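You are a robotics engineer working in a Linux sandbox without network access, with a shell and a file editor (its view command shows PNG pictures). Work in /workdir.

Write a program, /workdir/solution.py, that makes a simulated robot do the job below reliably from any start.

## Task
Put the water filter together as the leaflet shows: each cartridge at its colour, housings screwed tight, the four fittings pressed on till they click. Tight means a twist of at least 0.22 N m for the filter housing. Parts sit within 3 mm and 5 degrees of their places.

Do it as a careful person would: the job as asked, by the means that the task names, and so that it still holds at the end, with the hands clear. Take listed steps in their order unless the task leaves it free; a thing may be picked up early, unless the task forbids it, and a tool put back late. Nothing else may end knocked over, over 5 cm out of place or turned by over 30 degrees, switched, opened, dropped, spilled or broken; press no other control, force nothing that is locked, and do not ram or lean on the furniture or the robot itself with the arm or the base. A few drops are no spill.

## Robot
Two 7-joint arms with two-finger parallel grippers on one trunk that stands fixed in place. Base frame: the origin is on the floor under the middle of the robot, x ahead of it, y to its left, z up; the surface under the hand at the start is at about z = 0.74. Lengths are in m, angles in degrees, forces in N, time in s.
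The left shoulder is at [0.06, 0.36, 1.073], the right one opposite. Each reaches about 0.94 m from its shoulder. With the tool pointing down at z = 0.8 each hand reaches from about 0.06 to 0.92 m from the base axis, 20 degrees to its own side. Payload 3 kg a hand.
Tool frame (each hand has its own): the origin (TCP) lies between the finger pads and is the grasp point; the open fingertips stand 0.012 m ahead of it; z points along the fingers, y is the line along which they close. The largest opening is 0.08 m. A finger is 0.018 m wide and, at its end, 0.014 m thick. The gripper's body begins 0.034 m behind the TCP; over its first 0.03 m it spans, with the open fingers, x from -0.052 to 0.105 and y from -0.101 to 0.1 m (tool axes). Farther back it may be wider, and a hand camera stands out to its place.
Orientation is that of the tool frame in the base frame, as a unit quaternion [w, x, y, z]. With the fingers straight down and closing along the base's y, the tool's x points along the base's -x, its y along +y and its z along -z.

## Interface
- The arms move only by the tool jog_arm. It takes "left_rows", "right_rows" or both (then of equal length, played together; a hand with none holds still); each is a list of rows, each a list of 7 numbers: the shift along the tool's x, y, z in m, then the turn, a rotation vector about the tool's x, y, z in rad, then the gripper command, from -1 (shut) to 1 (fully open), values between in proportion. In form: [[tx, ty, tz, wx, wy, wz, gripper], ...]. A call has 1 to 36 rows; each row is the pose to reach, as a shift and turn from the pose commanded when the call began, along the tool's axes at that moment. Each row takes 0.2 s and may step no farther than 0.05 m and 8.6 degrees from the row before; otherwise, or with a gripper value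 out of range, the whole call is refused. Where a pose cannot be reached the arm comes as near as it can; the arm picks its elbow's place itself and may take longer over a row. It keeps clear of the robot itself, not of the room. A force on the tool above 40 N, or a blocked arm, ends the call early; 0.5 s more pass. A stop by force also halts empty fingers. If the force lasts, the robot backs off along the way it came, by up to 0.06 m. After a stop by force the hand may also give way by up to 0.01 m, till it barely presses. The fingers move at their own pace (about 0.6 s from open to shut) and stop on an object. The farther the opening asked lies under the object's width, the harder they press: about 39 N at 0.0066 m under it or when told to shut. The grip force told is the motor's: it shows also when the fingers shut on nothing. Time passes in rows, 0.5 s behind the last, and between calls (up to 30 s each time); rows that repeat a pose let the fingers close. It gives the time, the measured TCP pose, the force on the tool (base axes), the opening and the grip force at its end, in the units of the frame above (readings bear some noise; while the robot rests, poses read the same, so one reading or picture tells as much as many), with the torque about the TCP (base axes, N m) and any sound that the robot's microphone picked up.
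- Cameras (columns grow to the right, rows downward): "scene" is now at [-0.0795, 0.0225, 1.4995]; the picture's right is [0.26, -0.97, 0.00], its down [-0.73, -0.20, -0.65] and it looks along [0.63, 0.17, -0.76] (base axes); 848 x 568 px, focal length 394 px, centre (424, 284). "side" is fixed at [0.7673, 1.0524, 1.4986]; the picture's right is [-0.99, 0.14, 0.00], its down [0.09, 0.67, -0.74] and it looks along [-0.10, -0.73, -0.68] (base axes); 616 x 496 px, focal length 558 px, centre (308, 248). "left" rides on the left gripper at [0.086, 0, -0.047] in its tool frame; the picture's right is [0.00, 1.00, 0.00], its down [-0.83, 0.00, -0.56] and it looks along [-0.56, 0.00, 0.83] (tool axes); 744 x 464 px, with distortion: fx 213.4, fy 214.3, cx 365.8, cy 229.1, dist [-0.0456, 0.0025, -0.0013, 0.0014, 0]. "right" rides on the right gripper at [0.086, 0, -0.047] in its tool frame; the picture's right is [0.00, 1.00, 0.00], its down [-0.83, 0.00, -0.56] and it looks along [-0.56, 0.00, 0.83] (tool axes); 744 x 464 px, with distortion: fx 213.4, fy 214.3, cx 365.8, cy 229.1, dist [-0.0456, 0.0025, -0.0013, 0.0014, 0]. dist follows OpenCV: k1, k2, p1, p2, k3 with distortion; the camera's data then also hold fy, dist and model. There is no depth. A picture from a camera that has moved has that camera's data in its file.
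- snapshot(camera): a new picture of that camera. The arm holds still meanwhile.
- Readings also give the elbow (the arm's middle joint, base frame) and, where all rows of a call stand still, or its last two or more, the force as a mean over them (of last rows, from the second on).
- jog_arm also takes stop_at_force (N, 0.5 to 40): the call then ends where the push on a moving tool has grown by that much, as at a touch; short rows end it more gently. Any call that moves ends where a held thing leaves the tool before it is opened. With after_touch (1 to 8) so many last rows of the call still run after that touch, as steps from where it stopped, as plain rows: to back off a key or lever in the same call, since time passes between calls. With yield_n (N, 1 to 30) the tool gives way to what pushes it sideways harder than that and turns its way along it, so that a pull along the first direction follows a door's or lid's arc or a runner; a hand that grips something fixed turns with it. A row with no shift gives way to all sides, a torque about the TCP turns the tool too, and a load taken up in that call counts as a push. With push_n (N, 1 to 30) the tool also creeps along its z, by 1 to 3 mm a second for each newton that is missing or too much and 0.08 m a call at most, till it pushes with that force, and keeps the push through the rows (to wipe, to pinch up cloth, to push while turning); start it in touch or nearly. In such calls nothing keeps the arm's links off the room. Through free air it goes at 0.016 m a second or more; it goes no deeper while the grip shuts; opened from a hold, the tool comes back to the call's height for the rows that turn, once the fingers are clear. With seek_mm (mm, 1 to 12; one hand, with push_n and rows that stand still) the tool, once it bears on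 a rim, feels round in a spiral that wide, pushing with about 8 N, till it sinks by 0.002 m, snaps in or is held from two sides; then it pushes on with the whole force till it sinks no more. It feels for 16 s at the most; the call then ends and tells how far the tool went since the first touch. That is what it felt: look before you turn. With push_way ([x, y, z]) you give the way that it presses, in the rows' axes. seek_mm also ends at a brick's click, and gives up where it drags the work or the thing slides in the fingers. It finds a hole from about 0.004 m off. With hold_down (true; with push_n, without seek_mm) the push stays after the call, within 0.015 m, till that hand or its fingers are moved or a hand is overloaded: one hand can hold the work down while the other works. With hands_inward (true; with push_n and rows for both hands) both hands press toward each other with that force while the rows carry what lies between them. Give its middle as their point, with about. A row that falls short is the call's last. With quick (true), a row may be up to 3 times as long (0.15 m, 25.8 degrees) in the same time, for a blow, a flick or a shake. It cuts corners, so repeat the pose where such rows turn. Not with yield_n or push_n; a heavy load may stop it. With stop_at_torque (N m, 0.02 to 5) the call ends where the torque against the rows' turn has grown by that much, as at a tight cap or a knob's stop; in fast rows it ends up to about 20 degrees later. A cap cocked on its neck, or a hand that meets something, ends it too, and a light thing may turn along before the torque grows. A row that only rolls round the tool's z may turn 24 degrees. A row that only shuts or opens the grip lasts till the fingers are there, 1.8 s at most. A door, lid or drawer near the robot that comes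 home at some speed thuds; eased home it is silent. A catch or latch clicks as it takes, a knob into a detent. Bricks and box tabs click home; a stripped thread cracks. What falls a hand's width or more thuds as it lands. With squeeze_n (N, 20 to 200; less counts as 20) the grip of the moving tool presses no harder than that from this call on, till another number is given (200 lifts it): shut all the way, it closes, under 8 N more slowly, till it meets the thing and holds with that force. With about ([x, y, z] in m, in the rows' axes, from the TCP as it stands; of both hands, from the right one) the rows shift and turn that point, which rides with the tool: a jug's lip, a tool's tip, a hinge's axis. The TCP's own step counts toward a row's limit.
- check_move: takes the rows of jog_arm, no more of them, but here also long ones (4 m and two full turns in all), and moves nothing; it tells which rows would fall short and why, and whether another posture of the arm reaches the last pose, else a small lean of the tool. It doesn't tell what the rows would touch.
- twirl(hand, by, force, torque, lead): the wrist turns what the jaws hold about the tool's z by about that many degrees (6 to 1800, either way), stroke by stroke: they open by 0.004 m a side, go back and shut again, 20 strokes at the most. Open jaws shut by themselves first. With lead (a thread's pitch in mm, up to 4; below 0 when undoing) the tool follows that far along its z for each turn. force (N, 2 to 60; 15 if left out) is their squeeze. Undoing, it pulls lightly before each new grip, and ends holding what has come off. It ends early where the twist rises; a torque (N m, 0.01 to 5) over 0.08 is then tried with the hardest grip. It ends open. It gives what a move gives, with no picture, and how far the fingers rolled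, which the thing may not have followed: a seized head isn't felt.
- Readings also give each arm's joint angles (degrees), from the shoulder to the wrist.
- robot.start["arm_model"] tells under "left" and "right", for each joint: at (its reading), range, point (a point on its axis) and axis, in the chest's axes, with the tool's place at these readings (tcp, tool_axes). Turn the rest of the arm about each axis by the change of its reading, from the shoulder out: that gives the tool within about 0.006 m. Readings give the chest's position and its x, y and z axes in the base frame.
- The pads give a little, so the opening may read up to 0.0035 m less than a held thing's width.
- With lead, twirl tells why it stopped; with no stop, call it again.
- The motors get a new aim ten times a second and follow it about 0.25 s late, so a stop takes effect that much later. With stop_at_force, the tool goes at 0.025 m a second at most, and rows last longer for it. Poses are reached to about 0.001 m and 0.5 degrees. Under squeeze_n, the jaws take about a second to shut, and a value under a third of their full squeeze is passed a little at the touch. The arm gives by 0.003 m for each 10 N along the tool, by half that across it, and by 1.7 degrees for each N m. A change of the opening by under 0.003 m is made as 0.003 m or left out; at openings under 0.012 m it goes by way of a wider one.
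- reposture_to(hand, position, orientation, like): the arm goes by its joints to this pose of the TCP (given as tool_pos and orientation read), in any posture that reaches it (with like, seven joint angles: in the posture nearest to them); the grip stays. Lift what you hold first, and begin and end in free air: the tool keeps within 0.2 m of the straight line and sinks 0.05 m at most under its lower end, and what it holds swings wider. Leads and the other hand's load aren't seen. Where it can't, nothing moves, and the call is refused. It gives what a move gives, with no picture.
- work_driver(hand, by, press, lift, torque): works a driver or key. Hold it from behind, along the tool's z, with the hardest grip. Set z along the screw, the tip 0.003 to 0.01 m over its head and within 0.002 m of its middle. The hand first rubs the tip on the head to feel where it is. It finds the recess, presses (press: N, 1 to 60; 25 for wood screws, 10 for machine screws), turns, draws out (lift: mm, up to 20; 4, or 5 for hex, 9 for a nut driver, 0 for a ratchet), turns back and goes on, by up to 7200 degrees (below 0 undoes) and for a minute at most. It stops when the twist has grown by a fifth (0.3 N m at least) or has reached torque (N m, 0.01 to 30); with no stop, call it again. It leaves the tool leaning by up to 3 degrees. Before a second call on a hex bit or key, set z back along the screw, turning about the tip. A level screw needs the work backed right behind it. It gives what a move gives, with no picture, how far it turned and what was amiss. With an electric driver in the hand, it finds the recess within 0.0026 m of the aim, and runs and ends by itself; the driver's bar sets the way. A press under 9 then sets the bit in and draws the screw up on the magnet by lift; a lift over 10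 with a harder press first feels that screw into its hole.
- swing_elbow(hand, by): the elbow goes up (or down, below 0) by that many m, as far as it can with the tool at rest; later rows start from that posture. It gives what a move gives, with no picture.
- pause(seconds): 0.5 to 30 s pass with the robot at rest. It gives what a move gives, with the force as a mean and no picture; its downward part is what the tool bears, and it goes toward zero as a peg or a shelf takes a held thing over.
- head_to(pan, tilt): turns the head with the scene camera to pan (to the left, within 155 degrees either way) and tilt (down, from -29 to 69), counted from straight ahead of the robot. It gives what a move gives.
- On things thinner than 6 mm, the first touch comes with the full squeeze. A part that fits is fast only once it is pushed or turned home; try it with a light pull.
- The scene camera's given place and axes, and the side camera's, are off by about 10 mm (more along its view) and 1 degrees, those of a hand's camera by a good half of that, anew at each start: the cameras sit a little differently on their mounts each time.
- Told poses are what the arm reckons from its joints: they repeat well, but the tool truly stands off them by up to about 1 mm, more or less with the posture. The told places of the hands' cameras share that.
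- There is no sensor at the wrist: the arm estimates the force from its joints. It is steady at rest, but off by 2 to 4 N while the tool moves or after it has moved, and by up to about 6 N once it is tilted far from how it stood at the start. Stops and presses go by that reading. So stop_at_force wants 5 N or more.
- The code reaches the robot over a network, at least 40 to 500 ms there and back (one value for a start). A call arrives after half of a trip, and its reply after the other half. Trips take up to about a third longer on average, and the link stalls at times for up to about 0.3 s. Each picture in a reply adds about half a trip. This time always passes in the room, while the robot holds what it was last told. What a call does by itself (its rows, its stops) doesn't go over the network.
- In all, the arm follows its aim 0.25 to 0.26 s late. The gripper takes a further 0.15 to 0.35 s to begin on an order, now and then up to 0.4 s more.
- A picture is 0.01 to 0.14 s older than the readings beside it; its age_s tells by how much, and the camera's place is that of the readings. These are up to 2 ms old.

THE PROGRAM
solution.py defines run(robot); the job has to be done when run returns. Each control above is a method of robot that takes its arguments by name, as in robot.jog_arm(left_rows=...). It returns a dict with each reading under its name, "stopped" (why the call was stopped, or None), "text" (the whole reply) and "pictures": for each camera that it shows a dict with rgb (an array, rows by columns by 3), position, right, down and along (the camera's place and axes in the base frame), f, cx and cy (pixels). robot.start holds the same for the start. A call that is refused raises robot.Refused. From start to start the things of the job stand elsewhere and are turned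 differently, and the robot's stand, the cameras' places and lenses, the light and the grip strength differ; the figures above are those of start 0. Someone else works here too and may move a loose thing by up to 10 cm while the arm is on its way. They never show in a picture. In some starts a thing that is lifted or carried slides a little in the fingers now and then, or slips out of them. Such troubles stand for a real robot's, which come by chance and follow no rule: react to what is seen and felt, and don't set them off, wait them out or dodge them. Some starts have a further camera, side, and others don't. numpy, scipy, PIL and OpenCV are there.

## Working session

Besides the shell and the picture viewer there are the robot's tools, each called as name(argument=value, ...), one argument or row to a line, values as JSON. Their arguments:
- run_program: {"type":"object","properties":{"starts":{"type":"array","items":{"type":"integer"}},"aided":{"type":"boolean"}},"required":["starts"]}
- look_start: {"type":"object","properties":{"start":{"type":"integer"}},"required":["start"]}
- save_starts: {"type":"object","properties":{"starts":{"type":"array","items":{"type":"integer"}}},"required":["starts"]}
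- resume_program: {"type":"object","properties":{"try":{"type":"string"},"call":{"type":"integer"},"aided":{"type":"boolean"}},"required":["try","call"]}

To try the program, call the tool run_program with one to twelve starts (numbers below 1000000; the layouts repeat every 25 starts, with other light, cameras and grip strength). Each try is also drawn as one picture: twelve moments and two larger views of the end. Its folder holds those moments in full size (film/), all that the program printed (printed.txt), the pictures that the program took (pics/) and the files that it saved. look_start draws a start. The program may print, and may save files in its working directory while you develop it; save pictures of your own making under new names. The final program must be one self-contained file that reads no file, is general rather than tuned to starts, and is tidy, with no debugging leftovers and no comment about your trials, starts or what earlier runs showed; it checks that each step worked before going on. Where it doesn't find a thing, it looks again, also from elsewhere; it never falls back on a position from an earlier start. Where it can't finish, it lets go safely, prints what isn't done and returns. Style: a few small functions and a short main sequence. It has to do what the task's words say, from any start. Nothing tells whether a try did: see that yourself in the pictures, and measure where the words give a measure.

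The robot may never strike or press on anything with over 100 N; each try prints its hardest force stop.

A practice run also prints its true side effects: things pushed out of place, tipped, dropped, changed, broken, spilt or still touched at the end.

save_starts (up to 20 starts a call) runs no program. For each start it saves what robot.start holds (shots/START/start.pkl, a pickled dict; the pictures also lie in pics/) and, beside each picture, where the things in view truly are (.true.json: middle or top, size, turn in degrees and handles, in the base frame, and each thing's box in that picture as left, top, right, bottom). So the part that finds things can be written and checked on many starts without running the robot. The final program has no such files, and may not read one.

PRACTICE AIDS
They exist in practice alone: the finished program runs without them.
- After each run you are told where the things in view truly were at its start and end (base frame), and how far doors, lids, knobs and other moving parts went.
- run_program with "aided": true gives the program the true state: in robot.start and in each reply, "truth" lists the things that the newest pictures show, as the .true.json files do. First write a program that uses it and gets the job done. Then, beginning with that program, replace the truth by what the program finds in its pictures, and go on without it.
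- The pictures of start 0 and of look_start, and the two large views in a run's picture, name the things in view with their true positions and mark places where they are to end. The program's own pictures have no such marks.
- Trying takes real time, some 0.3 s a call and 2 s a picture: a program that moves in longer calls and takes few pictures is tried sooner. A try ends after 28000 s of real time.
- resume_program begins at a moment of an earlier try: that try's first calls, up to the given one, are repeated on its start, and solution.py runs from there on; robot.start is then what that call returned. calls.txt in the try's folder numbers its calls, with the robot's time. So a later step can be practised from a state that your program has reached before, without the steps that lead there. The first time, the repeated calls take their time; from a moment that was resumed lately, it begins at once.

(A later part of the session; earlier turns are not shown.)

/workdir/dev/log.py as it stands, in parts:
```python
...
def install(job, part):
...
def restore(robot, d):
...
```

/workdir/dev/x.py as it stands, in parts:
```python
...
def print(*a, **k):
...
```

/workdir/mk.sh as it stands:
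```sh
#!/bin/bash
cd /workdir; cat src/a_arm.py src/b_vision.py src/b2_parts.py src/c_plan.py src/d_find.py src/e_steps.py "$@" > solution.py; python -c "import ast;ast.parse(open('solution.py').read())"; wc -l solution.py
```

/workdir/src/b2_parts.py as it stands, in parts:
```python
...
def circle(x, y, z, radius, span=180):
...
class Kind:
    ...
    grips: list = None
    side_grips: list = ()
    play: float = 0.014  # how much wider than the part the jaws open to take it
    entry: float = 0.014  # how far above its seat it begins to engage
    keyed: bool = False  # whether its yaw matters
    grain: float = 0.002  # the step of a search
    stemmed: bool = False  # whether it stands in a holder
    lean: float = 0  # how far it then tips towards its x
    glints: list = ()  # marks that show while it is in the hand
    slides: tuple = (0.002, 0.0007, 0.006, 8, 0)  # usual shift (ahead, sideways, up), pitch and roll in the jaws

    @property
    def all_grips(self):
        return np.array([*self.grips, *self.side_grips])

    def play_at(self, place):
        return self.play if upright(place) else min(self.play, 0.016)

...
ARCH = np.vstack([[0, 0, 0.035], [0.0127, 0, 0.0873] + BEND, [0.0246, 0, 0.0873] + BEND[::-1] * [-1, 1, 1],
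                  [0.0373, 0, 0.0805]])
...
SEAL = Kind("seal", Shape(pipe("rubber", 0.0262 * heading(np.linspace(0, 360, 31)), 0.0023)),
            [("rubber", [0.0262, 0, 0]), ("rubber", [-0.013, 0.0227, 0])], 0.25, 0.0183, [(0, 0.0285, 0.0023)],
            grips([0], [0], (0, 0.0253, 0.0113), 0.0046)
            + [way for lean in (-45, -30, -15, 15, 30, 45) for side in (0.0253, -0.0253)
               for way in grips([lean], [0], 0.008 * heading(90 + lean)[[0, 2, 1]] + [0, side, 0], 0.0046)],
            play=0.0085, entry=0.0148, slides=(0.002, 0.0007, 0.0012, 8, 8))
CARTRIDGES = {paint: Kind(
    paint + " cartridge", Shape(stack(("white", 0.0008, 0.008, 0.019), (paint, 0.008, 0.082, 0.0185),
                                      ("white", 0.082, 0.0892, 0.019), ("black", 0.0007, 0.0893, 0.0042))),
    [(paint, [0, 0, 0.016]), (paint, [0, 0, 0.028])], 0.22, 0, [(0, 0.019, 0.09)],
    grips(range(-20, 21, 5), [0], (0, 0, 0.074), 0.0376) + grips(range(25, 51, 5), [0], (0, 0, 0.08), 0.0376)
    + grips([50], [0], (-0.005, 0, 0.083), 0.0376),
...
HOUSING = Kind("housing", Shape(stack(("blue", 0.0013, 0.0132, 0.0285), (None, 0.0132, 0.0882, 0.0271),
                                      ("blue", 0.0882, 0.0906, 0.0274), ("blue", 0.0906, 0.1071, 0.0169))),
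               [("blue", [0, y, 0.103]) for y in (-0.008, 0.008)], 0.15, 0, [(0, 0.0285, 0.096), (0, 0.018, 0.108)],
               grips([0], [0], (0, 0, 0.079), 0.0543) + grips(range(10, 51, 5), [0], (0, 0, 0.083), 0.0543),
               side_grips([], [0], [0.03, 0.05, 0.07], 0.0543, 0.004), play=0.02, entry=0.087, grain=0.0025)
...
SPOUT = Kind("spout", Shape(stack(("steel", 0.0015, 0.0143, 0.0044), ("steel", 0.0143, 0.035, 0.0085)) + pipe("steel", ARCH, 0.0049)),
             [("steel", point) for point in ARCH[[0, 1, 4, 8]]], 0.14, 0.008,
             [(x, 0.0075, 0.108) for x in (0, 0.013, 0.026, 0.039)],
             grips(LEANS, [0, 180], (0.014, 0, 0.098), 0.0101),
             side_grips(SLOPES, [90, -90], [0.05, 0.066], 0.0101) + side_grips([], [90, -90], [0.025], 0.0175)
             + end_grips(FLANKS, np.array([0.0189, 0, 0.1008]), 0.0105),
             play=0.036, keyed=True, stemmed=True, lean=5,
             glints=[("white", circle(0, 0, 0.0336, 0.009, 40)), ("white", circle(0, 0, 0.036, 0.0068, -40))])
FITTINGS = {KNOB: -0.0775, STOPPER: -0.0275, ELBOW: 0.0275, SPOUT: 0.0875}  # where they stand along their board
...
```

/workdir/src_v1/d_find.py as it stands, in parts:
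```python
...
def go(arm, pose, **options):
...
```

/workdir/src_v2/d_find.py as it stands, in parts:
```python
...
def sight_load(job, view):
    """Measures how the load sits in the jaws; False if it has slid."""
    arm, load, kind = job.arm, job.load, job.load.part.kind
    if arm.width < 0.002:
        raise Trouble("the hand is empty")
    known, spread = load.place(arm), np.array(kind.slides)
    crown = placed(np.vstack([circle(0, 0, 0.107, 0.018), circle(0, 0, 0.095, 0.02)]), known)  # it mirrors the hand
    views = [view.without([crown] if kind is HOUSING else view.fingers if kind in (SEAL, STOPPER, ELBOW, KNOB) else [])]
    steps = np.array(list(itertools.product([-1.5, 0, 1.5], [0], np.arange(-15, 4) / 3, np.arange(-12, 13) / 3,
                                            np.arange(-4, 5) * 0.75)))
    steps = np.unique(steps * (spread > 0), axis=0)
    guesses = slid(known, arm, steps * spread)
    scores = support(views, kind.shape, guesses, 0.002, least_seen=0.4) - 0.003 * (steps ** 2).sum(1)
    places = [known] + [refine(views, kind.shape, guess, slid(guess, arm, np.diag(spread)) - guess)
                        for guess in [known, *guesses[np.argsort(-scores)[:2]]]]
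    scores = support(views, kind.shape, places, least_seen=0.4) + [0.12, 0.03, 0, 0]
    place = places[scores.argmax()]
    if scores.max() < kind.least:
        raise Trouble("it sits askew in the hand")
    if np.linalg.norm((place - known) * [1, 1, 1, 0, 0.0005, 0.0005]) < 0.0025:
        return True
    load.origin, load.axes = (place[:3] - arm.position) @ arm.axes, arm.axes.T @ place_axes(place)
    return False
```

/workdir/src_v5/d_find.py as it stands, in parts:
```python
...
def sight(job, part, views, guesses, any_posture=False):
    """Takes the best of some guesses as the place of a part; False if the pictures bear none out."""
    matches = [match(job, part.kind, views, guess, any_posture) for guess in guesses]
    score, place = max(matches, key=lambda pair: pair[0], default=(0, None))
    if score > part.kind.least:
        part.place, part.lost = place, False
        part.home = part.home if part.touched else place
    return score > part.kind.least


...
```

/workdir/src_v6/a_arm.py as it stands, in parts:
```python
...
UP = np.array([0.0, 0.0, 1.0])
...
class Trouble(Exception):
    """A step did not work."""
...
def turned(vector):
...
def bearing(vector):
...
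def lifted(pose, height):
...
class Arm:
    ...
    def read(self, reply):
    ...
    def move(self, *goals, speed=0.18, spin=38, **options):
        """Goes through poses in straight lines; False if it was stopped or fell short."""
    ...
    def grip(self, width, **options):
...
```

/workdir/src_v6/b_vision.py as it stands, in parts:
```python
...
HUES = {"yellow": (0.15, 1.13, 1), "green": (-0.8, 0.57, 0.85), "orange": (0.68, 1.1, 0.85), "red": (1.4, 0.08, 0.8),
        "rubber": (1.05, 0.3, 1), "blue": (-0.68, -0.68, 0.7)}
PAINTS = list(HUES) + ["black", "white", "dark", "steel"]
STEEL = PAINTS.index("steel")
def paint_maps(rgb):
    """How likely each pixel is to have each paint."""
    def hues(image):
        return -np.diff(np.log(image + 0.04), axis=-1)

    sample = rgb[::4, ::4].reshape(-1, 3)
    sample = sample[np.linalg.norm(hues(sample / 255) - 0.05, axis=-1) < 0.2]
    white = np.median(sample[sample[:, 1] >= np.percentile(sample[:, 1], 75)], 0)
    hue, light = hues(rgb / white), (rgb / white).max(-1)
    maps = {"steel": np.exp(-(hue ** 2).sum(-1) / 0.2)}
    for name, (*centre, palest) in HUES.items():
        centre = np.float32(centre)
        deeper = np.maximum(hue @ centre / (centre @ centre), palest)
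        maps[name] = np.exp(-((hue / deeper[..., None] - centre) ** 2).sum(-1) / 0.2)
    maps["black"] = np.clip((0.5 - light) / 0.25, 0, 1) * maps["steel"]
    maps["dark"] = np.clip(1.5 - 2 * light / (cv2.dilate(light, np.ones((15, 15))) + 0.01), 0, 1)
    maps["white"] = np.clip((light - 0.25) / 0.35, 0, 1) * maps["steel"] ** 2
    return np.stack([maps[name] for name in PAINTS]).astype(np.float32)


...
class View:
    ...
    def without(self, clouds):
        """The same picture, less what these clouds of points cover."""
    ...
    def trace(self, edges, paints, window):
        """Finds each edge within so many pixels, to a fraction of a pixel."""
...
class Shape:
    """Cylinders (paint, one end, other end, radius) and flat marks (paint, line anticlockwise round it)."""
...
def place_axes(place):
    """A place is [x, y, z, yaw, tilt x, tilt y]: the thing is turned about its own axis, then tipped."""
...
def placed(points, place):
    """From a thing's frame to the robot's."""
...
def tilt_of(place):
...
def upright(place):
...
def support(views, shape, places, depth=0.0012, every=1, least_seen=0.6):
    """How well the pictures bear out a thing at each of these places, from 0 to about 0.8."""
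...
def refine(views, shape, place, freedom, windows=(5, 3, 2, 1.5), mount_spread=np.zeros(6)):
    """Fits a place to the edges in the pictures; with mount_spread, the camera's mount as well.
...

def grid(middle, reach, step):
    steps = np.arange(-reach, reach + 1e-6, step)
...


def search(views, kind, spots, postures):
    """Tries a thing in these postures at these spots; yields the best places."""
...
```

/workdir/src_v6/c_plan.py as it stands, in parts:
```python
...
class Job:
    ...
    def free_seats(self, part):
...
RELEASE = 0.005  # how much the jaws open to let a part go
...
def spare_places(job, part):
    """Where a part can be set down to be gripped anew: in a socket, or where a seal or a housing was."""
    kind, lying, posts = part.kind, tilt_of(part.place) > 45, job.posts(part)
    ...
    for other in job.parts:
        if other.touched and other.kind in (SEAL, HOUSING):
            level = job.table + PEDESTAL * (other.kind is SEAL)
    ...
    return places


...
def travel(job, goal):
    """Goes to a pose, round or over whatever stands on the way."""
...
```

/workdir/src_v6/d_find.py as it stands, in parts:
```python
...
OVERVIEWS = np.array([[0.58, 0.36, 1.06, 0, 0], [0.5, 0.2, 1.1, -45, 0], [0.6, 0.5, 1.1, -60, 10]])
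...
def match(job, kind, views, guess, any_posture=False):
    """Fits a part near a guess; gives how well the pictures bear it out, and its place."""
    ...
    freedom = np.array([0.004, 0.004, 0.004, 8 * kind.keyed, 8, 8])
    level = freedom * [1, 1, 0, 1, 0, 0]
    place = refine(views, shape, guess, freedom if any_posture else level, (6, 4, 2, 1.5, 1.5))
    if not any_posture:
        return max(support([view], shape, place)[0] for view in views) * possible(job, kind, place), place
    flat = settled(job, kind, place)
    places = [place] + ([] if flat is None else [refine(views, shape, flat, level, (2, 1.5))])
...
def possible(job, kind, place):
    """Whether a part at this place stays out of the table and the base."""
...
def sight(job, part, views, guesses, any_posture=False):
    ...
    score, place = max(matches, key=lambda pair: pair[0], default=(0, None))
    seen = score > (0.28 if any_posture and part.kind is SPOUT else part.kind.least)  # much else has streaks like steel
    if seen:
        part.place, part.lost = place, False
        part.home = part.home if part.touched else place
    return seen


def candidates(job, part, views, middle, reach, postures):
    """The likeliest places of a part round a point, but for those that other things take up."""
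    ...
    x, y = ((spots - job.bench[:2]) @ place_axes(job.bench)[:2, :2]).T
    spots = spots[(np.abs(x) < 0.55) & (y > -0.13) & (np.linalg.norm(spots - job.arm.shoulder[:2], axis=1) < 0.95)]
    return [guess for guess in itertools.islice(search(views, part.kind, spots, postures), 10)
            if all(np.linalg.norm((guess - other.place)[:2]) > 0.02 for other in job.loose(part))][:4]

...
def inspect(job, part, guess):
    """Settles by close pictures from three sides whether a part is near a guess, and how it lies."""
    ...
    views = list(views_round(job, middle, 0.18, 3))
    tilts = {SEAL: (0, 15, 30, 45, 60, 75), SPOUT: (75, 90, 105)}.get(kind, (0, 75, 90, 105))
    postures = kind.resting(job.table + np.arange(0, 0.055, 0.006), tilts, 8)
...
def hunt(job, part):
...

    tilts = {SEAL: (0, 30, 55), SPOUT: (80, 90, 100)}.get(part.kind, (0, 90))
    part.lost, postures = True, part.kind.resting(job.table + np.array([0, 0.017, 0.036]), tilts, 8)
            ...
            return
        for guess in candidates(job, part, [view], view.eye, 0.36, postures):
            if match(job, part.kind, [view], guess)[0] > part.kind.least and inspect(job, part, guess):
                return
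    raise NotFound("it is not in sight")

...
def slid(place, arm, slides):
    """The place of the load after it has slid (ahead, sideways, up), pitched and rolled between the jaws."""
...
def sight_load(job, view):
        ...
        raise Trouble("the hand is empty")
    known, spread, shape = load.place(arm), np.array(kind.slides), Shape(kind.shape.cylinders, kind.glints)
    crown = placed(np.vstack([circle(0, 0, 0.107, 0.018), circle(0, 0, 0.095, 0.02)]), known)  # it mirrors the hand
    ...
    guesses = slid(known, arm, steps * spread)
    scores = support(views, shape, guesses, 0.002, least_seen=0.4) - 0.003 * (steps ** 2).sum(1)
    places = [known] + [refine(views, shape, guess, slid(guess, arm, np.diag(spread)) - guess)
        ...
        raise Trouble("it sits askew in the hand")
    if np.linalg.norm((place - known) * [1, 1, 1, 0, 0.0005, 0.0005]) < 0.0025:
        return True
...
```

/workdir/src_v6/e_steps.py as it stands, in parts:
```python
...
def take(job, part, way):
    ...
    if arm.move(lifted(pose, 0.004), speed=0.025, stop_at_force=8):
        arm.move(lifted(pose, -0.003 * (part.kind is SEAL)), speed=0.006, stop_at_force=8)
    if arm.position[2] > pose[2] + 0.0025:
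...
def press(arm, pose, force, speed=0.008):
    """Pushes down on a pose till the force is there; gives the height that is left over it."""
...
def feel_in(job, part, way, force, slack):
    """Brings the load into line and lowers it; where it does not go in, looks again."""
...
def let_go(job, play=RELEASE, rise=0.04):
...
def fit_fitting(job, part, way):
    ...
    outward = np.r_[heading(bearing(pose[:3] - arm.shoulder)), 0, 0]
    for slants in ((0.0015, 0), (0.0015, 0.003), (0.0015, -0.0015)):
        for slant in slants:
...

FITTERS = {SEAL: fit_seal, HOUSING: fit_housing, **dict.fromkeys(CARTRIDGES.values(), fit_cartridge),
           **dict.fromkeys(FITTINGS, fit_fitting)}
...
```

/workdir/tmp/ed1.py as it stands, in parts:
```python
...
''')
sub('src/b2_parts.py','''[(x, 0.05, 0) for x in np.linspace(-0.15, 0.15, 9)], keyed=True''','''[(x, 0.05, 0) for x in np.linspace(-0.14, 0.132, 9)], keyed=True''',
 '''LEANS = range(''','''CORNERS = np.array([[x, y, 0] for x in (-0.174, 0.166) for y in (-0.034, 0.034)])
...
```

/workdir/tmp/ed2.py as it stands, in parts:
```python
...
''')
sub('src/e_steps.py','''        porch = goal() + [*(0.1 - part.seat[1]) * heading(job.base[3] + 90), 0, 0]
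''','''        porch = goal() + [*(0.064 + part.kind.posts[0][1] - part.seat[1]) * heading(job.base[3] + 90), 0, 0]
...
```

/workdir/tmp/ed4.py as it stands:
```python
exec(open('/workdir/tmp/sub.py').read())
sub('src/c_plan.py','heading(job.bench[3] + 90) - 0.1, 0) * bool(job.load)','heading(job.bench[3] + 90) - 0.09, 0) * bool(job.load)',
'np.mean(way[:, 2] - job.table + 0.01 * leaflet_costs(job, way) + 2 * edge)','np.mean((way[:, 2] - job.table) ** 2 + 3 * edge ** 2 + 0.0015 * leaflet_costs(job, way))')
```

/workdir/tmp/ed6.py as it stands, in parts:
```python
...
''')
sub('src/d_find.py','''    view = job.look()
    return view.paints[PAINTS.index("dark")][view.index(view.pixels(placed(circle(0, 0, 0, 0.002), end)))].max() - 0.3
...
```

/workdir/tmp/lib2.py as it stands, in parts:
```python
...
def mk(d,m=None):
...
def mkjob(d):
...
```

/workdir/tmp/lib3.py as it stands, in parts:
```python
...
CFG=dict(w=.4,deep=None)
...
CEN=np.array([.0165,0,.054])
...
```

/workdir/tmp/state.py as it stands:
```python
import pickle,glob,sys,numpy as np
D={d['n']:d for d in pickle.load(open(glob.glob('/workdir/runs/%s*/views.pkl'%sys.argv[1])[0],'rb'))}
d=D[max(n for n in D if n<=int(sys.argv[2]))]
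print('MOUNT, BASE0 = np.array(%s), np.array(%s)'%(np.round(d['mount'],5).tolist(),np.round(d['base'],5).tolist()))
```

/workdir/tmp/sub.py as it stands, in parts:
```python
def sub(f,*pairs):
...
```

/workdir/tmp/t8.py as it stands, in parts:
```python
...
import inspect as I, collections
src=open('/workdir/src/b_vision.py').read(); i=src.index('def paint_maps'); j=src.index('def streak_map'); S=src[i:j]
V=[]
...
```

```bash
cd /workdir; python - <<'E'
import sys; sys.path.insert(0,'tmp')
from sub import sub
sub('src/b_vision.py','''PAINTS = list(HUES) + ["black", "white", "dark", "steel"]''','''PAINTS = list(HUES) + ["black", "white", "dark", "steel", "thin steel"]''',
'''    maps["dark"] =''','''    maps["thin steel"] = cv2.morphologyEx(maps["steel"], cv2.MORPH_TOPHAT, np.ones((21, 21)))
    maps["dark"] =''',
'''def grid(middle, reach, step):''','''def polish(views, shape, place, freedom):
    """Fits a place by random trials that close in on the best: the edges of steel are too faint to trace."""
    chance, middle = np.random.default_rng(0), shape.rims[:, :3].mean(0)
    mean, spread = np.r_[placed(middle, place), place[3:]], np.diag(np.square(freedom))
    for depth in np.linspace(0.0025, 0.001, 10):
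        trials = chance.multivariate_normal(mean, spread, 250)
        places = trials - np.pad(place_axes(trials) @ middle, ((0, 0), (0, 3)))
        best = np.argsort(-support(views, shape, places, depth))[:25]
        offsets = trials[best] - mean
        mean, spread = trials[best].mean(0), 0.6 * offsets.T @ offsets / len(best) + 0.25 * spread
    return places[best[0]]


def grid(middle, reach, step):''')
sub('src/b2_parts.py','''[("steel", point) for point in ARCH[[0, 1, 4, 8]]]''','''[("thin steel", point) for point in [0.05 * UP, *ARCH[[1, 4, 7]]]]''',
'''    glints: list = ()  # marks that show while it is in the hand
''','',
'''play=0.036, keyed=True, stemmed=True, lean=5,
             glints=[("white", circle(0, 0, 0.0336, 0.009, 40)), ("white", circle(0, 0, 0.036, 0.0068, -40))])''','''play=0.036, keyed=True, stemmed=True, lean=5, slides=(0.0015, 0, 0.003, 4, 1.2))
GLINT = [circle(0, 0, 0.034, 0.0086, 40), circle(0, 0, 0.0364, 0.0066, -40)]  # the bright bevel of the spout's collar''')
sub('src/d_find.py','''    level = freedom * [1, 1, 0, 1, 0, 0]
''','''    level = freedom * [1, 1, 0, 1, 0, 0]
    if kind is SPOUT:
        place = polish(views, shape, guess, freedom * [1, 1, any_posture, 2, 1, 1])
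        return support(views, shape, place)[0] * possible(job, kind, place), place
''','''    seen = score > (0.28 if any_posture and part.kind is SPOUT else part.kind.least)  # much else has streaks like steel
''','''    seen = score > (0.33 if any_posture and part.kind is SPOUT else part.kind.least)  # much else has streaks like steel
''','''    return [guess for guess in itertools.islice(search(views, part.kind, spots, postures), 10)
            if all(''','''    return [guess for guess in itertools.islice(search(views, part.kind, spots, postures), 10) if possible(job, part.kind, guess)
            and all(''',
('''    known, spread, shape = load.place''','''    crown ='''),'''    known, spread = load.place(arm), np.array(kind.slides)
    facing = turned(UP * np.radians(bearing((view.eye - known[:3]) @ place_axes(known))))
    shape = Shape(kind.shape.cylinders, [("white", line @ facing.T) for line in GLINT] * 3 * (kind is SPOUT))
''',
('''    scores = support(views, shape, guesses, 0.002''','''    if np.linalg.norm((place - known) * [1, 1, 1, 0, 0.0005'''),'''    guesses = guesses[np.argsort(0.003 * (steps ** 2).sum(1) - support(views, shape, guesses, kind.grain, least_seen=0.4))]
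    place = guesses[0]
    if kind is not SPOUT:
        places = [known] + [refine(views, shape, guess, slid(guess, arm, np.diag(spread)) - guess)
                            for guess in [known, *guesses[:2]]]
        scores = support(views, shape, places, least_seen=0.4) + [0.12, 0.03, 0, 0]
        place = places[scores.argmax()]
        if scores.max() < kind.least and kind not in FITTINGS:  # the jaws hide most of a fitting
            raise Trouble("it sits askew in the hand")
''')
E
cat tmp/sub.py; sed -n '/^def sight_load/,$p' src/d_find.py
```

```text
def sub(f,*pairs):
    f='/workdir/'+f; s=open(f).read()
    for a,b in zip(pairs[::2],pairs[1::2]):
        if isinstance(a,tuple): i=s.index(a[0]); j=s.index(a[1],i); s=s[:i]+b+s[j:]
        else: assert a in s,(f,a); s=s.replace(a,b)
    open(f,'w').write(s)
def sight_load(job, view):
    """Measures how the load sits in the jaws; False if it has slid."""
    arm, load, kind = job.arm, job.load, job.load.part.kind
    if arm.width < 0.002:
        raise Trouble("the hand is empty")
    known, spread = load.place(arm), np.array(kind.slides)
    facing = turned(UP * np.radians(bearing((view.eye - known[:3]) @ place_axes(known))))
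    shape = Shape(kind.shape.cylinders, [("white", line @ facing.T) for line in GLINT] * 3 * (kind is SPOUT))
    crown = placed(np.vstack([circle(0, 0, 0.107, 0.018), circle(0, 0, 0.095, 0.02)]), known)  # it mirrors the hand
    views = [view.without([crown] if kind is HOUSING else view.fingers if kind in (SEAL, STOPPER, ELBOW, KNOB) else [])]
    steps = np.array(list(itertools.product([-1.5, 0, 1.5], [0], np.arange(-15, 4) / 3, np.arange(-12, 13) / 3,
                                            np.arange(-4, 5) * 0.75)))
    steps = np.unique(steps * (spread > 0), axis=0)
    guesses = slid(known, arm, steps * spread)
    guesses = guesses[np.argsort(0.003 * (steps ** 2).sum(1) - support(views, shape, guesses, kind.grain, least_seen=0.4))]
    place = guesses[0]
    if kind is not SPOUT:
        places = [known] + [refine(views, shape, guess, slid(guess, arm, np.diag(spread)) - guess)
                            for guess in [known, *guesses[:2]]]
        scores = support(views, shape, places, least_seen=0.4) + [0.12, 0.03, 0, 0]
        place = places[scores.argmax()]
        if scores.max() < kind.least and kind not in FITTINGS:  # the jaws hide most of a fitting
            raise Trouble("it sits askew in the hand")
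    if np.linalg.norm((place - known) * [1, 1, 1, 0, 0.0005, 0.0005]) < 0.0025:
        return True
    load.origin, load.axes = (place[:3] - arm.position) @ arm.axes, arm.axes.T @ place_axes(place)
    return False
```

```bash
cd /workdir; sed -i 's/support(views, shape, guesses, kind.grain, least_seen=0.4)/support(views, shape, guesses, 0.002, least_seen=0.4)/' src/d_find.py; (python tmp/t22.py "dict(w=.4,deep=None)" "(80,93,102)" "[0,.017,.036]" > tmp/o1.txt &  python tmp/t22.py "dict(w=.55,deep=.003)" "(80,93,102)" "[0,.017,.036]" > tmp/o2.txt; wait); cat tmp/o1.txt tmp/o2.txt | sed 's/start//g'
```

```text
33 2581 98 0.23 0.35 0.00 0.40 0.00 | 35 1257 94 0.57 *0.63 0.61 0.35 0.62 | 40 913 100 0.50 *0.66 0.29 0.38 | 72 756 90 0.46 0.63 *0.65 0.57 *0.65 | 79 579 94 0.53 *0.00 *0.65 0.37 0.39 | 79 611 81 0.51 *0.52 *0.00 *0.48 0.37 | 79 631 81 0.51 *0.00 0.49 *0.00 0.36 | 79 762 94 0.53 0.66 *0.66 *0.64 0.44 | 79 782 94 0.47 *0.00 *0.00 0.56 0.38 | 79 842 95 0.50 *0.64 *0.00 0.61 0.53 | 91 607 85 0.54 *0.64 0.64 0.31 | 91 630 82 0.56 *0.60 *0.60 0.33 *0.61 | 91 686 87 0.63 *0.70 0.55 *0.67 0.00 | 91 709 86 0.64 *0.69 *0.68 *0.60 0.59 | 91 732 86 0.64 *0.71 0.59 *0.69 0.41 | 91 755 85 0.57 *0.68 *0.00 0.39 0.57 | 93 780 101 0.23 *0.00 0.38 *0.56 0.39 | 93 859 93 0.54 *0.59 *0.56 0.40 *0.47 | 94 805 101 0.57 *0.65 0.30 0.30 0.48 | 94 882 101 0.41 *0.00 0.00 0.45 0.53 | 94 905 95 0.35 0.53 0.39 0.37 | 95 787 94 0.61 *0.68 *0.59 0.67 0.58 | 95 816 94 0.60 *0.00 *0.68 0.60 0.53 | 96 759 84 0.49 *0.00 *0.55 *0.54 0.47 | 96 796 93 0.45 *0.00 *0.59 *0.00 0.41 | 97 603 101 0.50 *0.64 *0.60 0.32 *0.00 | 97 703 95 0.41 *0.00 0.29 0.36 | 97 726 92 0.52 *0.56 0.31 0.32 | 97 749 95 0.53 0.30 *0.64 0.00 0.22 | 
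hit 27 29 true [0.   0.59] false [0.39 0.61 0.67] 13s
33 2581 98 0.21 0.33 0.35 0.38 0.00 | 35 1257 94 0.57 *0.64 0.64 0.35 0.64 | 40 913 100 0.50 *0.65 0.27 0.00 | 72 756 90 0.45 0.63 *0.63 0.58 *0.63 | 79 579 94 0.53 *0.00 0.00 0.48 0.33 | 79 611 81 0.51 *0.53 *0.48 *0.52 0.50 | 79 631 81 0.51 *0.00 0.52 *0.00 0.61 | 79 762 94 0.53 0.65 *0.61 *0.00 *0.00 | 79 782 94 0.48 *0.55 0.58 *0.00 0.00 | 79 842 95 0.52 *0.66 *0.00 0.65 0.57 | 91 607 85 0.56 *0.58 0.30 0.67 | 91 630 82 0.56 *0.56 0.54 0.33 | 91 686 87 0.63 *0.68 0.59 0.43 0.39 | 91 709 86 0.64 *0.66 *0.67 0.57 0.43 | 91 732 86 0.65 *0.70 *0.65 0.61 0.42 | 91 755 85 0.59 *0.68 *0.63 0.59 0.40 | 93 780 101 0.22 *0.00 0.36 *0.52 0.39 | 93 859 93 0.50 *0.55 *0.54 0.47 *0.00 | 94 805 101 0.54 *0.60 0.52 0.31 0.29 | 94 882 101 0.42 *0.00 0.34 0.43 0.54 | 94 905 95 0.36 *0.57 0.39 0.36 0.33 | 95 787 94 0.57 *0.63 *0.57 0.64 0.58 | 95 816 94 0.56 *0.00 *0.64 0.59 0.47 | 96 759 84 0.47 *0.00 *0.54 0.51 *0.00 | 96 796 93 0.45 *0.56 *0.57 *0.00 0.38 | 97 603 101 0.47 *0.60 *0.57 0.32 0.51 | 97 703 95 0.40 *0.00 0.30 0.00 0.45 | 97 726 92 0.50 *0.55 0.32 0.28 0.00 | 97 749 95 0.51 *0.62 0.29 0.00 0.21 | 
hit 28 29 true [0.   0.56] false [0.41 0.62 0.67] 13s
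```

```bash
cd /workdir; python - <<'E'
import sys; sys.path.insert(0,'tmp')
from sub import sub
sub('src/d_find.py','''    if kind is SPOUT:
        place = polish(views, shape, guess, freedom * [1, 1, any_posture, 2, 1, 1])
        return support(views, shape, place)[0] * possible(job, kind, place), place
''','''    if kind is SPOUT:  # much else has some streaks like steel, so it has to show more than others
        place = polish(views, shape, guess, freedom * [1, 1, any_posture, 2, 1, 1])
        return support(views, shape, place)[0] * (not any_posture or possible(job, kind, place)) - 0.19, place
''','''    seen = score > (0.33 if any_posture and part.kind is SPOUT else part.kind.least)  # much else has streaks like steel
    if seen:
''','''    if score > part.kind.least:
''','''        part.home = part.home if part.touched else place
    return seen
''','''        part.home = part.home if part.touched else place
    return score > part.kind.least
''','''(y > -0.13) & (np''','''(y > -0.13) & (y < 0.32) & (np''',
'''SPOUT: (80, 90, 100)}''','''SPOUT: (80, 93, 102)}''','''SPOUT: (75, 90, 105)}''','''SPOUT: (72, 83, 94, 105)}''',
'''        for guess in candidates(job, part, [view], view.eye, 0.36, postures):
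            if match(job, part.kind, [view], guess)[0] > part.kind.least and inspect(job, part, guess):
                return
''','''        matches = [match(job, part.kind, [view], guess) for guess in candidates(job, part, [view], view.eye, 0.36, postures)]
        for score, guess in sorted(matches, key=lambda pair: -pair[0]):
            if score > part.kind.least and inspect(job, part, guess):
                return
''')
E
cat > tmp/t23.py <<'E'
exec(open('/workdir/tmp/lib3.py').read())
CFG.update(eval(sys.argv[1])); rng=np.random.default_rng(1); E=[]; t0=time.time()
for r,c,tilt,p,ds in pickle.load(open('tmp/VL2.pkl','rb')):
    ds=[d for d in ds if abs(d['tool'][0][2]-.92)<.003]
    T=[ds[i:i+3] for i in range(len(ds)-2) if np.linalg.norm(ds[i]['tool'][0]-ds[i+2]['tool'][0])<.003 and np.linalg.norm(ds[i]['tool'][0][:2]-c[:2])<.17]
    if not T: continue
    T=min(T,key=lambda t:np.linalg.norm(t[0]['tool'][0][:2]-c[:2])); job=mkjob(T[0]); part=[q for q in job.parts if q.kind is SPOUT][0]; part.lost=True
    views_round=lambda *a:[mk(d) for d in T]
    g=p+[*rng.uniform(-.014,.014,2),.01,10,0,0]; ok=inspect(job,part,g); q=part.place
    vs=[v.without(v.fingers) for v in views_round()]
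    e=(placed(CEN,q)-c)*1000; E.append([*e,tilt_of(q)-tilt]) if ok else None
    print(r[4:],T[0]['n'],ok and '%.2f %s %.0f'%(support(vs,SPOUT.shape,q)[0],e.round(0).astype(int),tilt_of(q)-tilt),end=' | ',flush=True)
print('\n',np.mean(E,0).round(1),np.std(E,0).round(1),np.abs(E).max(0).round(1),'%.0fs'%((time.time()-t0)/len(E)))
E
(python tmp/t23.py "dict(w=.4,deep=None)" > tmp/o1.txt &  python tmp/t23.py "dict(w=.25,deep=None)" > tmp/o2.txt; wait); cat tmp/o1.txt tmp/o2.txt | sed 's/start//g'
```

```text
33 2594 False | 35 1349 0.56 [ 1 -1  1] -1 | 40 916 0.58 [1 0 2] 3 | 72 741 0.55 [0 0 1] -1 | 79 582 0.56 [0 1 2] 3 | 79 614 0.54 [1 1 2] 1 | 79 634 0.56 [2 1 0] -1 | 79 765 0.58 [-1  2  2] 3 | 79 825 0.56 [0 2 2] 2 | 79 845 0.55 [0 3 3] 2 | 91 610 0.57 [1 0 1] -0 | 91 666 0.63 [1 0 2] 2 | 91 689 0.62 [1 0 2] 0 | 91 712 0.63 [ 1 -1  1] 1 | 91 735 0.61 [1 0 2] 1 | 93 783 0.48 [0 1 3] 2 | 93 862 0.51 [0 0 3] 1 | 94 774 0.52 [ 1 -1  1] -0 | 94 885 0.51 [ 0 -1  2] -2 | 94 938 0.49 [ 0 -2  0] -3 | 95 790 0.61 [1 1 3] 2 | 95 838 0.59 [0 1 4] 2 | 96 726 0.58 [ 0 -1  0] -2 | 96 819 0.57 [-1  1  0] -0 | 97 583 0.51 [0 0 2] 2 | 97 706 0.55 [1 0 1] -2 | 97 729 0.53 [1 0 4] 1 | 97 752 0.53 [ 1 -1  1] -4 | 
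 [0.5 0.2 1.7 0.5] [0.6 1.  1.2 1.9] [1.5 2.6 4.2 4.2] 6s
33 2594 False | 35 1349 0.58 [ 1 -1  0] -4 | 40 916 0.60 [1 0 2] 3 | 72 741 0.57 [0 0 1] -2 | 79 582 0.58 [0 1 2] 4 | 79 614 0.56 [1 1 1] -0 | 79 634 0.59 [2 1 0] -1 | 79 765 0.59 [-2  2  3] 5 | 79 825 0.58 [-1  3  3] 4 | 79 845 0.57 [ 1  1 -5] -6 | 91 610 0.58 [1 0 2] -0 | 91 666 0.66 [ 1 -1  1] 1 | 91 689 0.65 [1 0 1] 0 | 91 712 0.66 [ 1 -1  1] 2 | 91 735 0.63 [1 0 2] 1 | 93 783 0.52 [1 0 1] -1 | 93 862 0.56 [0 0 3] 1 | 94 774 0.54 [ 1 -1  1] -0 | 94 885 0.52 [ 1 -1  1] -4 | 94 938 0.51 [ 0 -1  0] -2 | 95 790 0.65 [0 1 3] 2 | 95 838 0.65 [0 1 4] 3 | 96 726 0.60 [ 0 -1  0] -3 | 96 819 0.60 [-1  0  0] -1 | 97 583 0.54 [-1  0  4] 2 | 97 706 0.58 [1 0 1] -2 | 97 729 0.56 [ 1 -1  1] -1 | 97 752 0.56 [ 1 -1  0] -4 | 
 [ 0.5  0.1  1.2 -0.1] [0.8 1.  1.7 2.6] [1.8 2.7 4.6 5.7] 6s
```

```bash
cd /workdir; cat dev/drop.py dev/x.py tmp/mkres.py; ls dev; cat tmp/t6.py; cat tmp/chk.py
```

```text
# ---- dev only: lets parts fall on purpose to try the recovery
_rng = None; _align = align; _play = Arm.play
def align(job, part, way):
    global _rng
    _rng = _rng or np.random.default_rng(int(abs(job.bench[0]) * 1e7) + SEED)
    if not hasattr(part, 'dropped'):
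        part.dropped = _rng.random() < DROP.get(part.kind.name.split()[-1], 0)
        _S['drop'] = int(_rng.integers(1, 30 if part.kind is SEAL else 45)) if part.dropped else None
    try: r = _align(job, part, way)
    except Trouble: _S['drop'] = None; raise
    if _S.get('drop'): _S['drop'] = 1; job.arm.go(job.arm.pose)
    return r
def _play2(arm, poses, **k):
    n = _S.get('drop')
    if n and n > len(poses): _S['drop'] = n - len(poses)
    elif n:
        _S['drop'] = None; poses = (list(poses) + [poses[-1]] * 4)[:n + 4]
        rows = [arm.row(p) for p in poses]
        for row in rows[n - 1:]: row[6] = (arm.width + .012) / .04 - 1
        arm.read(arm.robot.jog_arm(left_rows=rows)); arm.aim, arm.aim_axes = arm.position, arm.axes
        _play(arm, [arm.pose]); log('DROPPED at', r3(arm.position)); arm.stopped = 'emulated: left the tool'; return
    _play(arm, poses, **k)
Arm.play = _play2
GO_ON = True; SEED = 2
DROP = {'housing': .06, 'stopper': .25, 'elbow': .2, 'knob': .35, 'spout': .7}
_print = print
def print(*a, **k):
    if 'file' in k or not (isinstance(a[0], str) and ': ' in a[0]): _print(*a, **k)
class Enough(Exception): pass
_inst2 = install; _look3 = Job.look
def install(job, part):
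    _S['t0'] = _S['clock']
    try: _inst2(job, part)
    except Enough:
        log('GIVEN UP time'); print(part.kind.name, 'took too long'); _S['t0'] = _S['clock']; back_off(job, part)
def _look4(job):
    if _S['clock'] - _S.get('t0', 0) > 560: raise Enough()
    return _look3(job)
Job.look = _look4
"""mkres.py RUN N -> dev/state.py holding the job state at snapshot N"""
import sys,pickle,glob,numpy as np
exec(open('/workdir/tmp/lib2.py').read()); D=loadrun(sys.argv[1])
d=D[int(sys.argv[2])]
def cv(x):
    if isinstance(x,np.ndarray): return x.tolist()
    if isinstance(x,dict): return {k:cv(v) for k,v in x.items()}
    if isinstance(x,(list,tuple)): return [cv(v) for v in x]
    if isinstance(x,np.generic): return x.item()
    return x
open('/workdir/dev/state.py','w').write('\nSTATE = %r\n'%cv({k:d.get(k) for k in('mount','base','bench','parts','held','board')}))
d1.py
drop.py
e1.py
e10.py
e11.py
e12.py
e13.py
e14.py
e15.py
e16.py
e2.py
e3.py
e4.py
e5.py
e6.py
e7.py
e8.py
e9.py
kin.py
lib0.py
log.py
state.py
vis0.py
x.py
x1.py
x2.py
x3.py
x4.py
x5.py
x6.py
x7.py
x_ring.py
exec(open('/workdir/tmp/lib2.py').read())
ims=[]
for r in sys.argv[1:]:
    D=loadrun(r); s=open(glob.glob('/workdir/runs/%s*/log.txt'%r)[0]).read(); import re
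    s=s[s.index('===== spout'):]
    for m in re.finditer(r'(\d+) +\d+   found \[(.*?)\]',s):
        if tilt_of(np.array(m[2].split(),float))<30: continue
        d=D[int(m[1])]; job=mkjob(d); part=[p for p in job.parts if p.kind is SPOUT][0]; part.place=np.array(m[2].split(),float); part.lost=False
        pick,_=grip_costs(job,part,part.place); t=time.time()
        x=(SPOUT.cloud(part.place).mean(0)-job.bench[:3])@place_axes(job.bench)
        print(r[4:],m[1],x[:2].round(3),'dir %.0f'%wrapped(bearing(place_axes(part.place)[:,2])-job.bench[3]),'tilt %.0f'%tilt_of(part.place),'pick',np.isfinite(pick).sum(),'%.1f'%pick.min(),end=' ')
        try: w=plan(job,part); print(w.grip[[0,1,4,6]],w.spot.round(2),"%.0fs"%(time.time()-t))
        except NoRoom: print('NoRoom')
        ims.append(draw(mk(d),[],1.5,SPOUT.cloud(part.place).mean(0),200))
sheet(ims,6)
import ast,builtins,os
src=open('/workdir/solution.py').read(); t=ast.parse(src)
defs=set(dir(builtins))
for n in ast.walk(t):
    if isinstance(n,(ast.FunctionDef,ast.ClassDef)): defs.add(n.name)
    if isinstance(n,ast.arg): defs.add(n.arg)
    if isinstance(n,ast.Name) and isinstance(n.ctx,ast.Store): defs.add(n.id)
    if isinstance(n,ast.alias): defs.add((n.asname or n.name).split('.')[0])
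    if isinstance(n,ast.ExceptHandler) and n.name: defs.add(n.name)
print('undefined',{n.id for n in ast.walk(t) if isinstance(n,ast.Name) and n.id not in defs})
os.chdir('/tmp'); exec(src)
```

```bash
cd /workdir; python - <<'E'
import sys; sys.path.insert(0,'tmp')
from sub import sub
sub('src/d_find.py','''        place = polish(views, shape, guess, freedom * [1, 1, any_posture, 2, 1, 1])
        return support(views, shape, place)[0] * (not any_posture or possible(job, kind, place)) - 0.19, place
''','''        place = polish(views, shape, guess, freedom * [1, 1, any_posture, 2, 1, 1])
        score = support(views, shape, place)[0] * (not any_posture or possible(job, kind, place)) - 0.19
        return score, place - [0, 0, 0.0015 * any_posture, 0, 0, 0]  # its flanks mirror the table, so it seems higher
''')
sub('src/c_plan.py','''"""Where a part can be set down to be gripped anew: in a socket, or where a seal or a housing was."""''','''"""Where a part can be set down to be gripped anew: in a socket, or where another part was."""''',
'''        if other.touched and other.kind in (SEAL, HOUSING):''','''        if other.touched and other.kind in ((HOUSING, *CARTRIDGES.values()) if kind is SPOUT else (SEAL, HOUSING)):''')
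sub('src/e_steps.py','''        arm.move(lifted(pose, -0.003 * (part.kind is SEAL)), speed=0.006, stop_at_force=8)''',
'''        thin = part.kind is SEAL or (part.kind is SPOUT and not upright(part.place))
        arm.move(lifted(pose, -0.003 * thin), speed=0.006, stop_at_force=8)''',
('''    for slants in ((0.0015, 0), (0.0015, 0.003)''','''FITTERS ='''),'''    for slant in (0, 0.003, -0.0015):
        for offset in (0.0015, slant):
            if not arm.clicked:
                press(arm, pose + offset * outward, 33)
        if arm.clicked:
            break
        if part.kind is SPOUT:  # it may stand beside its port, and would topple
            arm.go(lifted(arm.pose, 0.03), speed=0.03)
            pose = feel_in(job, part, way, 8, 0.008)
        else:
            arm.grip(arm.width + RELEASE)
            arm.go(lifted(pose, arm.position[2] - pose[2] + 0.004))
            arm.grip(0)
    let_go(job)
    if not arm.clicked:
        raise Trouble("it has not clicked home")


''')
E
time python tmp/t6.py 051_start91 051_start93 051_start94 051_start95 051_start96 051_start97 050_start79 052_start104 2>&1 | cut -c1-150
```

```text
start91 617 [0.032 0.133] dir 141 tilt 85 pick 3 12.9 [ 90.      90.       0.1008 -90.    ] [  0.47   0.28   0.75 150.    77.94 -45.  ] 12s
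start91 673 [0.029 0.099] dir 172 tilt 81 pick 1 17.0 NoRoom
start91 696 [0.043 0.102] dir 172 tilt 89 pick 0 inf NoRoom
start91 719 [0.05  0.121] dir 169 tilt 90 pick 0 inf NoRoom
start91 742 [0.022 0.148] dir 175 tilt 89 pick 1 21.6 NoRoom
start93 753 [ 0.323 -0.069] dir 170 tilt 77 pick 0 inf NoRoom
start93 790 [0.287 0.22 ] dir 88 tilt 90 pick 6 13.5 [-90.      90.       0.1008  90.    ] [ 0.32  0.14  0.75 90.    0.   90.  ] 9s
start93 837 [0.287 0.22 ] dir 88 tilt 90 pick 6 11.1 [-90.      90.       0.1008  90.    ] [ 0.32  0.14  0.75 90.    0.   90.  ] 11s
start93 869 [0.077 0.124] dir -11 tilt 90 pick 55 7.0 [-90.     45.      0.066   0.   ] [  0.81  -0.04   0.78 120.     0.     0.  ] 10s
start94 869 [0.066 0.166] dir 127 tilt 103 pick 3 12.2 [270.    -90.      0.025   0.   ] [  0.38   0.21   0.75 150.    77.94 -45.  ] 11s
start94 892 [0.073 0.166] dir 117 tilt 90 pick 4 7.9 [ 90.      90.       0.1008 -90.    ] [  0.44   0.22   0.75 150.    77.94 -45.  ] 11s
start95 797 [-0.147 -0.026] dir -162 tilt 107 pick 38 22.4 [ 90.      90.       0.1008 -90.    ] [  0.45   0.24   0.75 150.    77.94 -45.  ] 9s
start95 826 [-0.151 -0.019] dir -160 tilt 108 pick 38 25.1 [ 90.      90.       0.1008 -90.    ] [  0.45   0.24   0.75 150.    77.94 -45.  ] 9s
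start95 845 [-0.154 -0.025] dir -177 tilt 94 pick 26 46.3 [90.   50.    0.05  0.  ] [  0.74  -0.03   0.78 -50.     0.     0.  ] 9s
start95 913 [0.052 0.015] dir 127 tilt 75 pick 10 13.9 [-90.     50.      0.066   0.   ] [  0.74  -0.03   0.78 130.     0.     0.  ] 9s
start96 769 [-0.139  0.188] dir 134 tilt 90 pick 9 10.6 [ 90.      90.       0.1008 -90.    ] [  0.42   0.16   0.75 150.    77.94 -45.  ] 9s
start96 826 [-0.009  0.159] dir 13 tilt 90 pick 50 5.9 [90.    35.     0.066  0.   ] [  0.54   0.16   0.78 -60.     0.     0.  ] 9s
start97 666 [ 0.253 -0.081] dir 173 tilt 79 pick 0 inf NoRoom
start97 690 [0.022 0.198] dir 120 tilt 90 pick 6 14.5 [90.     90.      0.1008 90.    ] [  0.36   0.3    0.75 210.    77.94  45.  ] 10s
start97 713 [0.015 0.175] dir 129 tilt 90 pick 4 11.4 [ 90.      90.       0.1008 -90.    ] [  0.36   0.3    0.75 210.    77.94  45.  ] 11s
start97 736 [0.036 0.14 ] dir 124 tilt 90 pick 1 14.9 [270.    -90.      0.066   0.   ] [  0.31   0.24   0.75 -90.     0.    90.  ] 10s
start79 589 [-0.097  0.171] dir 168 tilt 90 pick 8 14.7 [-90.     90.      0.066   0.   ] [  0.46   0.05   0.75 300.    45.   -77.94] 10s
start79 621 [-0.125  0.134] dir -171 tilt 76 pick 1 16.6 [-90.      90.       0.1008 -90.    ] [  0.46   0.05   0.75 300.    45.   -77.94] 10s
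start79 641 [-0.101  0.158] dir -172 tilt 79 pick 37 10.9 [-90.     50.      0.066   0.   ] [  0.54   0.16   0.78 130.     0.     0.  ] 10s
start79 707 [-0.11   0.173] dir 172 tilt 79 pick 19 7.9 [-90.      90.       0.1008 -90.    ] [  0.46   0.05   0.75 300.    45.   -77.94] 11s
start79 772 [-0.11   0.173] dir 176 tilt 90 pick 4 21.1 [-90.   110.     0.05   0.  ] [  0.43   0.08   0.75 330.    77.94 -45.  ] 11s
start79 832 [-0.115  0.17 ] dir 169 tilt 90 pick 0 inf NoRoom
start79 852 [-0.107  0.18 ] dir 166 tilt 90 pick 9 14.7 [-90.      90.       0.1008 -90.    ] [  0.46   0.05   0.75 300.    45.   -77.94] 10s
start104 685 [0.066 0.189] dir 164 tilt 90 pick 31 7.3 [270.    -90.      0.025   0.   ] [  0.36   0.18   0.75 -60.   -45.    77.94] 10s
start104 722 [-0.128  0.135] dir 13 tilt 73 pick 7 15.1 [90.   40.    0.05  0.  ] [  0.54   0.15   0.78 -50.     0.     0.  ] 10s
start104 1074 [-0.13   0.135] dir 31 tilt 70 pick 10 15.1 [90.    45.     0.066  0.   ] [  0.53   0.15   0.78 -50.     0.     0.  ] 10s
start104 1159 [-0.129  0.136] dir 24 tilt 70 pick 6 16.0 [90.    40.     0.066  0.   ] [  0.53   0.15   0.78 -50.     0.     0.  ] 10s
real	5m36.793s
user	5m33.748s
sys	0m1.472s
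```

```bash
cd /workdir; cat dev/e16.py | head -30; grep -n "=====" runs/052_start102/log.txt runs/052_start104/log.txt | cut -c1-100; sed -n '600,622p' runs/052_start104/calls.txt | cut -c1-100
```

```text
def run(robot):
    L=Arm(robot,'left'); rep=Arm.rep; Arm.rep=lambda s,t='':None
    def show(tag,name='filter housing'):
        d=robot.snapshot(camera='left')
        t=min(things(d,name),key=lambda t:np.linalg.norm(np.array(t['centre'])-L.p))
        b=things(d,'filter base')
        print(tag,'az %.1f'%split(L.R,0)[0],L.p[2],L.last['left_ft_torque'][2],L.last['left_ft_force'],t['foot_top_z'],t['yaw'],b and (b[0]['yaw']),(L.last['stopped'] or '')[:30],L.extra())
    L.jog([[0,0,0,0,0,0,op(.07)]]); L.g=op(.07); p=L.p.copy(); p[2]=.872; L.go(p,down(0),hold=2); L.jog([[0,0,0,0,0,0,-1]],squeeze_n=200); L.g=-1; show('0')
    L.jog([[0,0,0,0,0,0,-1]]*8,push_n=10); show('push')
    for k in range(2):
        L.jog([[0,0,0,0,0,np.radians(3*j),-1] for j in range(1,9)],push_n=10,stop_at_torque=.3); show('slow')
    for k in range(4):
        L.jog([[0,0,0,0,0,np.radians(j),-1] for j in (2,4,4,4)],push_n=10); show('on')
    for k in range(5):
        L.jog([[0,0,0,0,0,np.radians(j),-1] for j in (2,4,4,4)],push_n=28); show('hard')
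runs/052_start102/log.txt:16:  27   51 ===== seal [-0.088, 0, 0.002, 0] [40.0, 42.0, 36.0]
runs/052_start102/log.txt:30:  55  112 ===== seal [0.088, 0, 0.002, 0] [35.0, 39.0, 33.0]
runs/052_start102/log.txt:44:  85  164 ===== seal [0.0, 0, 0.002, 0] [30.0, 29.0, 23.0]
runs/052_start102/log.txt:60: 115  215 ===== yellow cartridge [0.088, 0, 0, 0] [22.0, 17.0, 17.0]
runs/052_start102/log.txt:72: 143  261 ===== green cartridge [-0.088, 0, 0, 0] [16.0, 18.0, 12.0]
runs/052_start102/log.txt:83: 169  310 ===== black cartridge [0.0, 0, 0, 0] [72.0, 72.0, 13.0]
runs/052_start102/log.txt:94: 195  362 ===== housing [-0.088, 0, 0.004, 0] [73.0, 75.0, 33.0]
runs/052_start102/log.txt:120: 282  536 ===== housing [0.088, 0, 0.004, 0] [121.0, 132.0, 43.0]
runs/052_start102/log.txt:138: 355  685 ===== housing [0.0, 0, 0.004, 0] [14.0, 21.0, 16.0]
runs/052_start102/log.txt:163: 459  885 ===== stopper [0.158, 0.0237, 0, 0] [30.0, 30.0, 23.0]
runs/052_start102/log.txt:176: 481  929 ===== elbow [0.158, -0.0223, 0, 90] [23.0, 30.0, 20.0]
runs/052_start102/log.txt:204: 547 1070 ===== knob [-0.162, 0.0238, 0, 0] [41.0, 46.0, 45.0]
runs/052_start102/log.txt:216: 570 1114 ===== spout [-0.162, -0.022, 0, 90] [74.0, 55.0, 39.0]
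runs/052_start104/log.txt:16:  27   46 ===== seal [-0.088, 0, 0.002, 0] [45.0, 40.0, 32.0]
runs/052_start104/log.txt:29:  54  101 ===== seal [0.088, 0, 0.002, 0] [26.0, 35.0, 32.0]
runs/052_start104/log.txt:48:  92  165 ===== seal [0.0, 0, 0.002, 0] [22.0, 26.0, 27.0]
runs/052_start104/log.txt:61: 120  209 ===== yellow cartridge [0.088, 0, 0, 0] [21.0, 17.0, 15.0]
runs/052_start104/log.txt:72: 147  253 ===== green cartridge [-0.088, 0, 0, 0] [24.0, 21.0, 12.0]
runs/052_start104/log.txt:83: 174  296 ===== black cartridge [0.0, 0, 0, 0] [40.0, 47.0, 8.0]
runs/052_start104/log.txt:100: 219  370 ===== housing [-0.088, 0, 0.004, 0] [105.0, 91.0, 48.0]
runs/052_start104/log.txt:117: 292  511 ===== housing [0.088, 0, 0.004, 0] [122.0, 133.0, 42.0]
runs/052_start104/log.txt:132: 362  645 ===== housing [0.0, 0, 0.004, 0] [15.0, 18.0, 15.0]
runs/052_start104/log.txt:148: 441  794 ===== stopper [0.158, 0.0237, 0, 0] [24.0, 26.0, 16.0]
runs/052_start104/log.txt:159: 463  832 ===== elbow [0.158, -0.0223, 0, 90] [40.0, 33.0, 29.0]
runs/052_start104/log.txt:180: 512  923 ===== knob [-0.162, 0.0238, 0, 0] [53.0, 54.0, 37.0]
runs/052_start104/log.txt:224: 614 1085 ===== spout [-0.162, -0.022, 0, 90] [65.0, 79.0, 50.0]
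600 1062.6 s jog_arm
601 1063.9 s jog_arm
602 1064.1 s snapshot
603 1065.5 s jog_arm
604 1067.9 s jog_arm
605 1069.1 s jog_arm
606 1070.2 s jog_arm
607 1072.6 s jog_arm
608 1073.7 s jog_arm
609 1074.8 s jog_arm
610 1077.3 s jog_arm
611 1079.3 s jog_arm
612 1081.8 s jog_arm
613 1083.5 s jog_arm
614 1085.1 s jog_arm
615 1086.8 s jog_arm
616 1091.2 s jog_arm
617 1092.5 s jog_arm
618 1092.7 s snapshot
619 1094.3 s jog_arm
620 1094.5 s snapshot
621 1095.8 s jog_arm
622 1098.2 s jog_arm
```

```bash
cd /workdir; cat > dev/res.py <<'E'

def _run(robot):
    job = restore(robot, STATE); _S['job'] = job
    try:
        for part in job.parts:
            if part.seat and not part.done: install(job, part)
        for kind in FITTINGS:
            for part in job.parts:
                if part.kind is kind and not part.seat: part.seat = job.free_seats(part)[0]; install(job, part)
    except Trouble as t: print('Stopped', t)
    travel(job, OVERVIEWS[0])
E
python tmp/mkres.py 052_start104 632; ./mk.sh dev/log.py dev/state.py dev/res.py; python tmp/chk.py
```

```text
1770 solution.py
undefined set()
```

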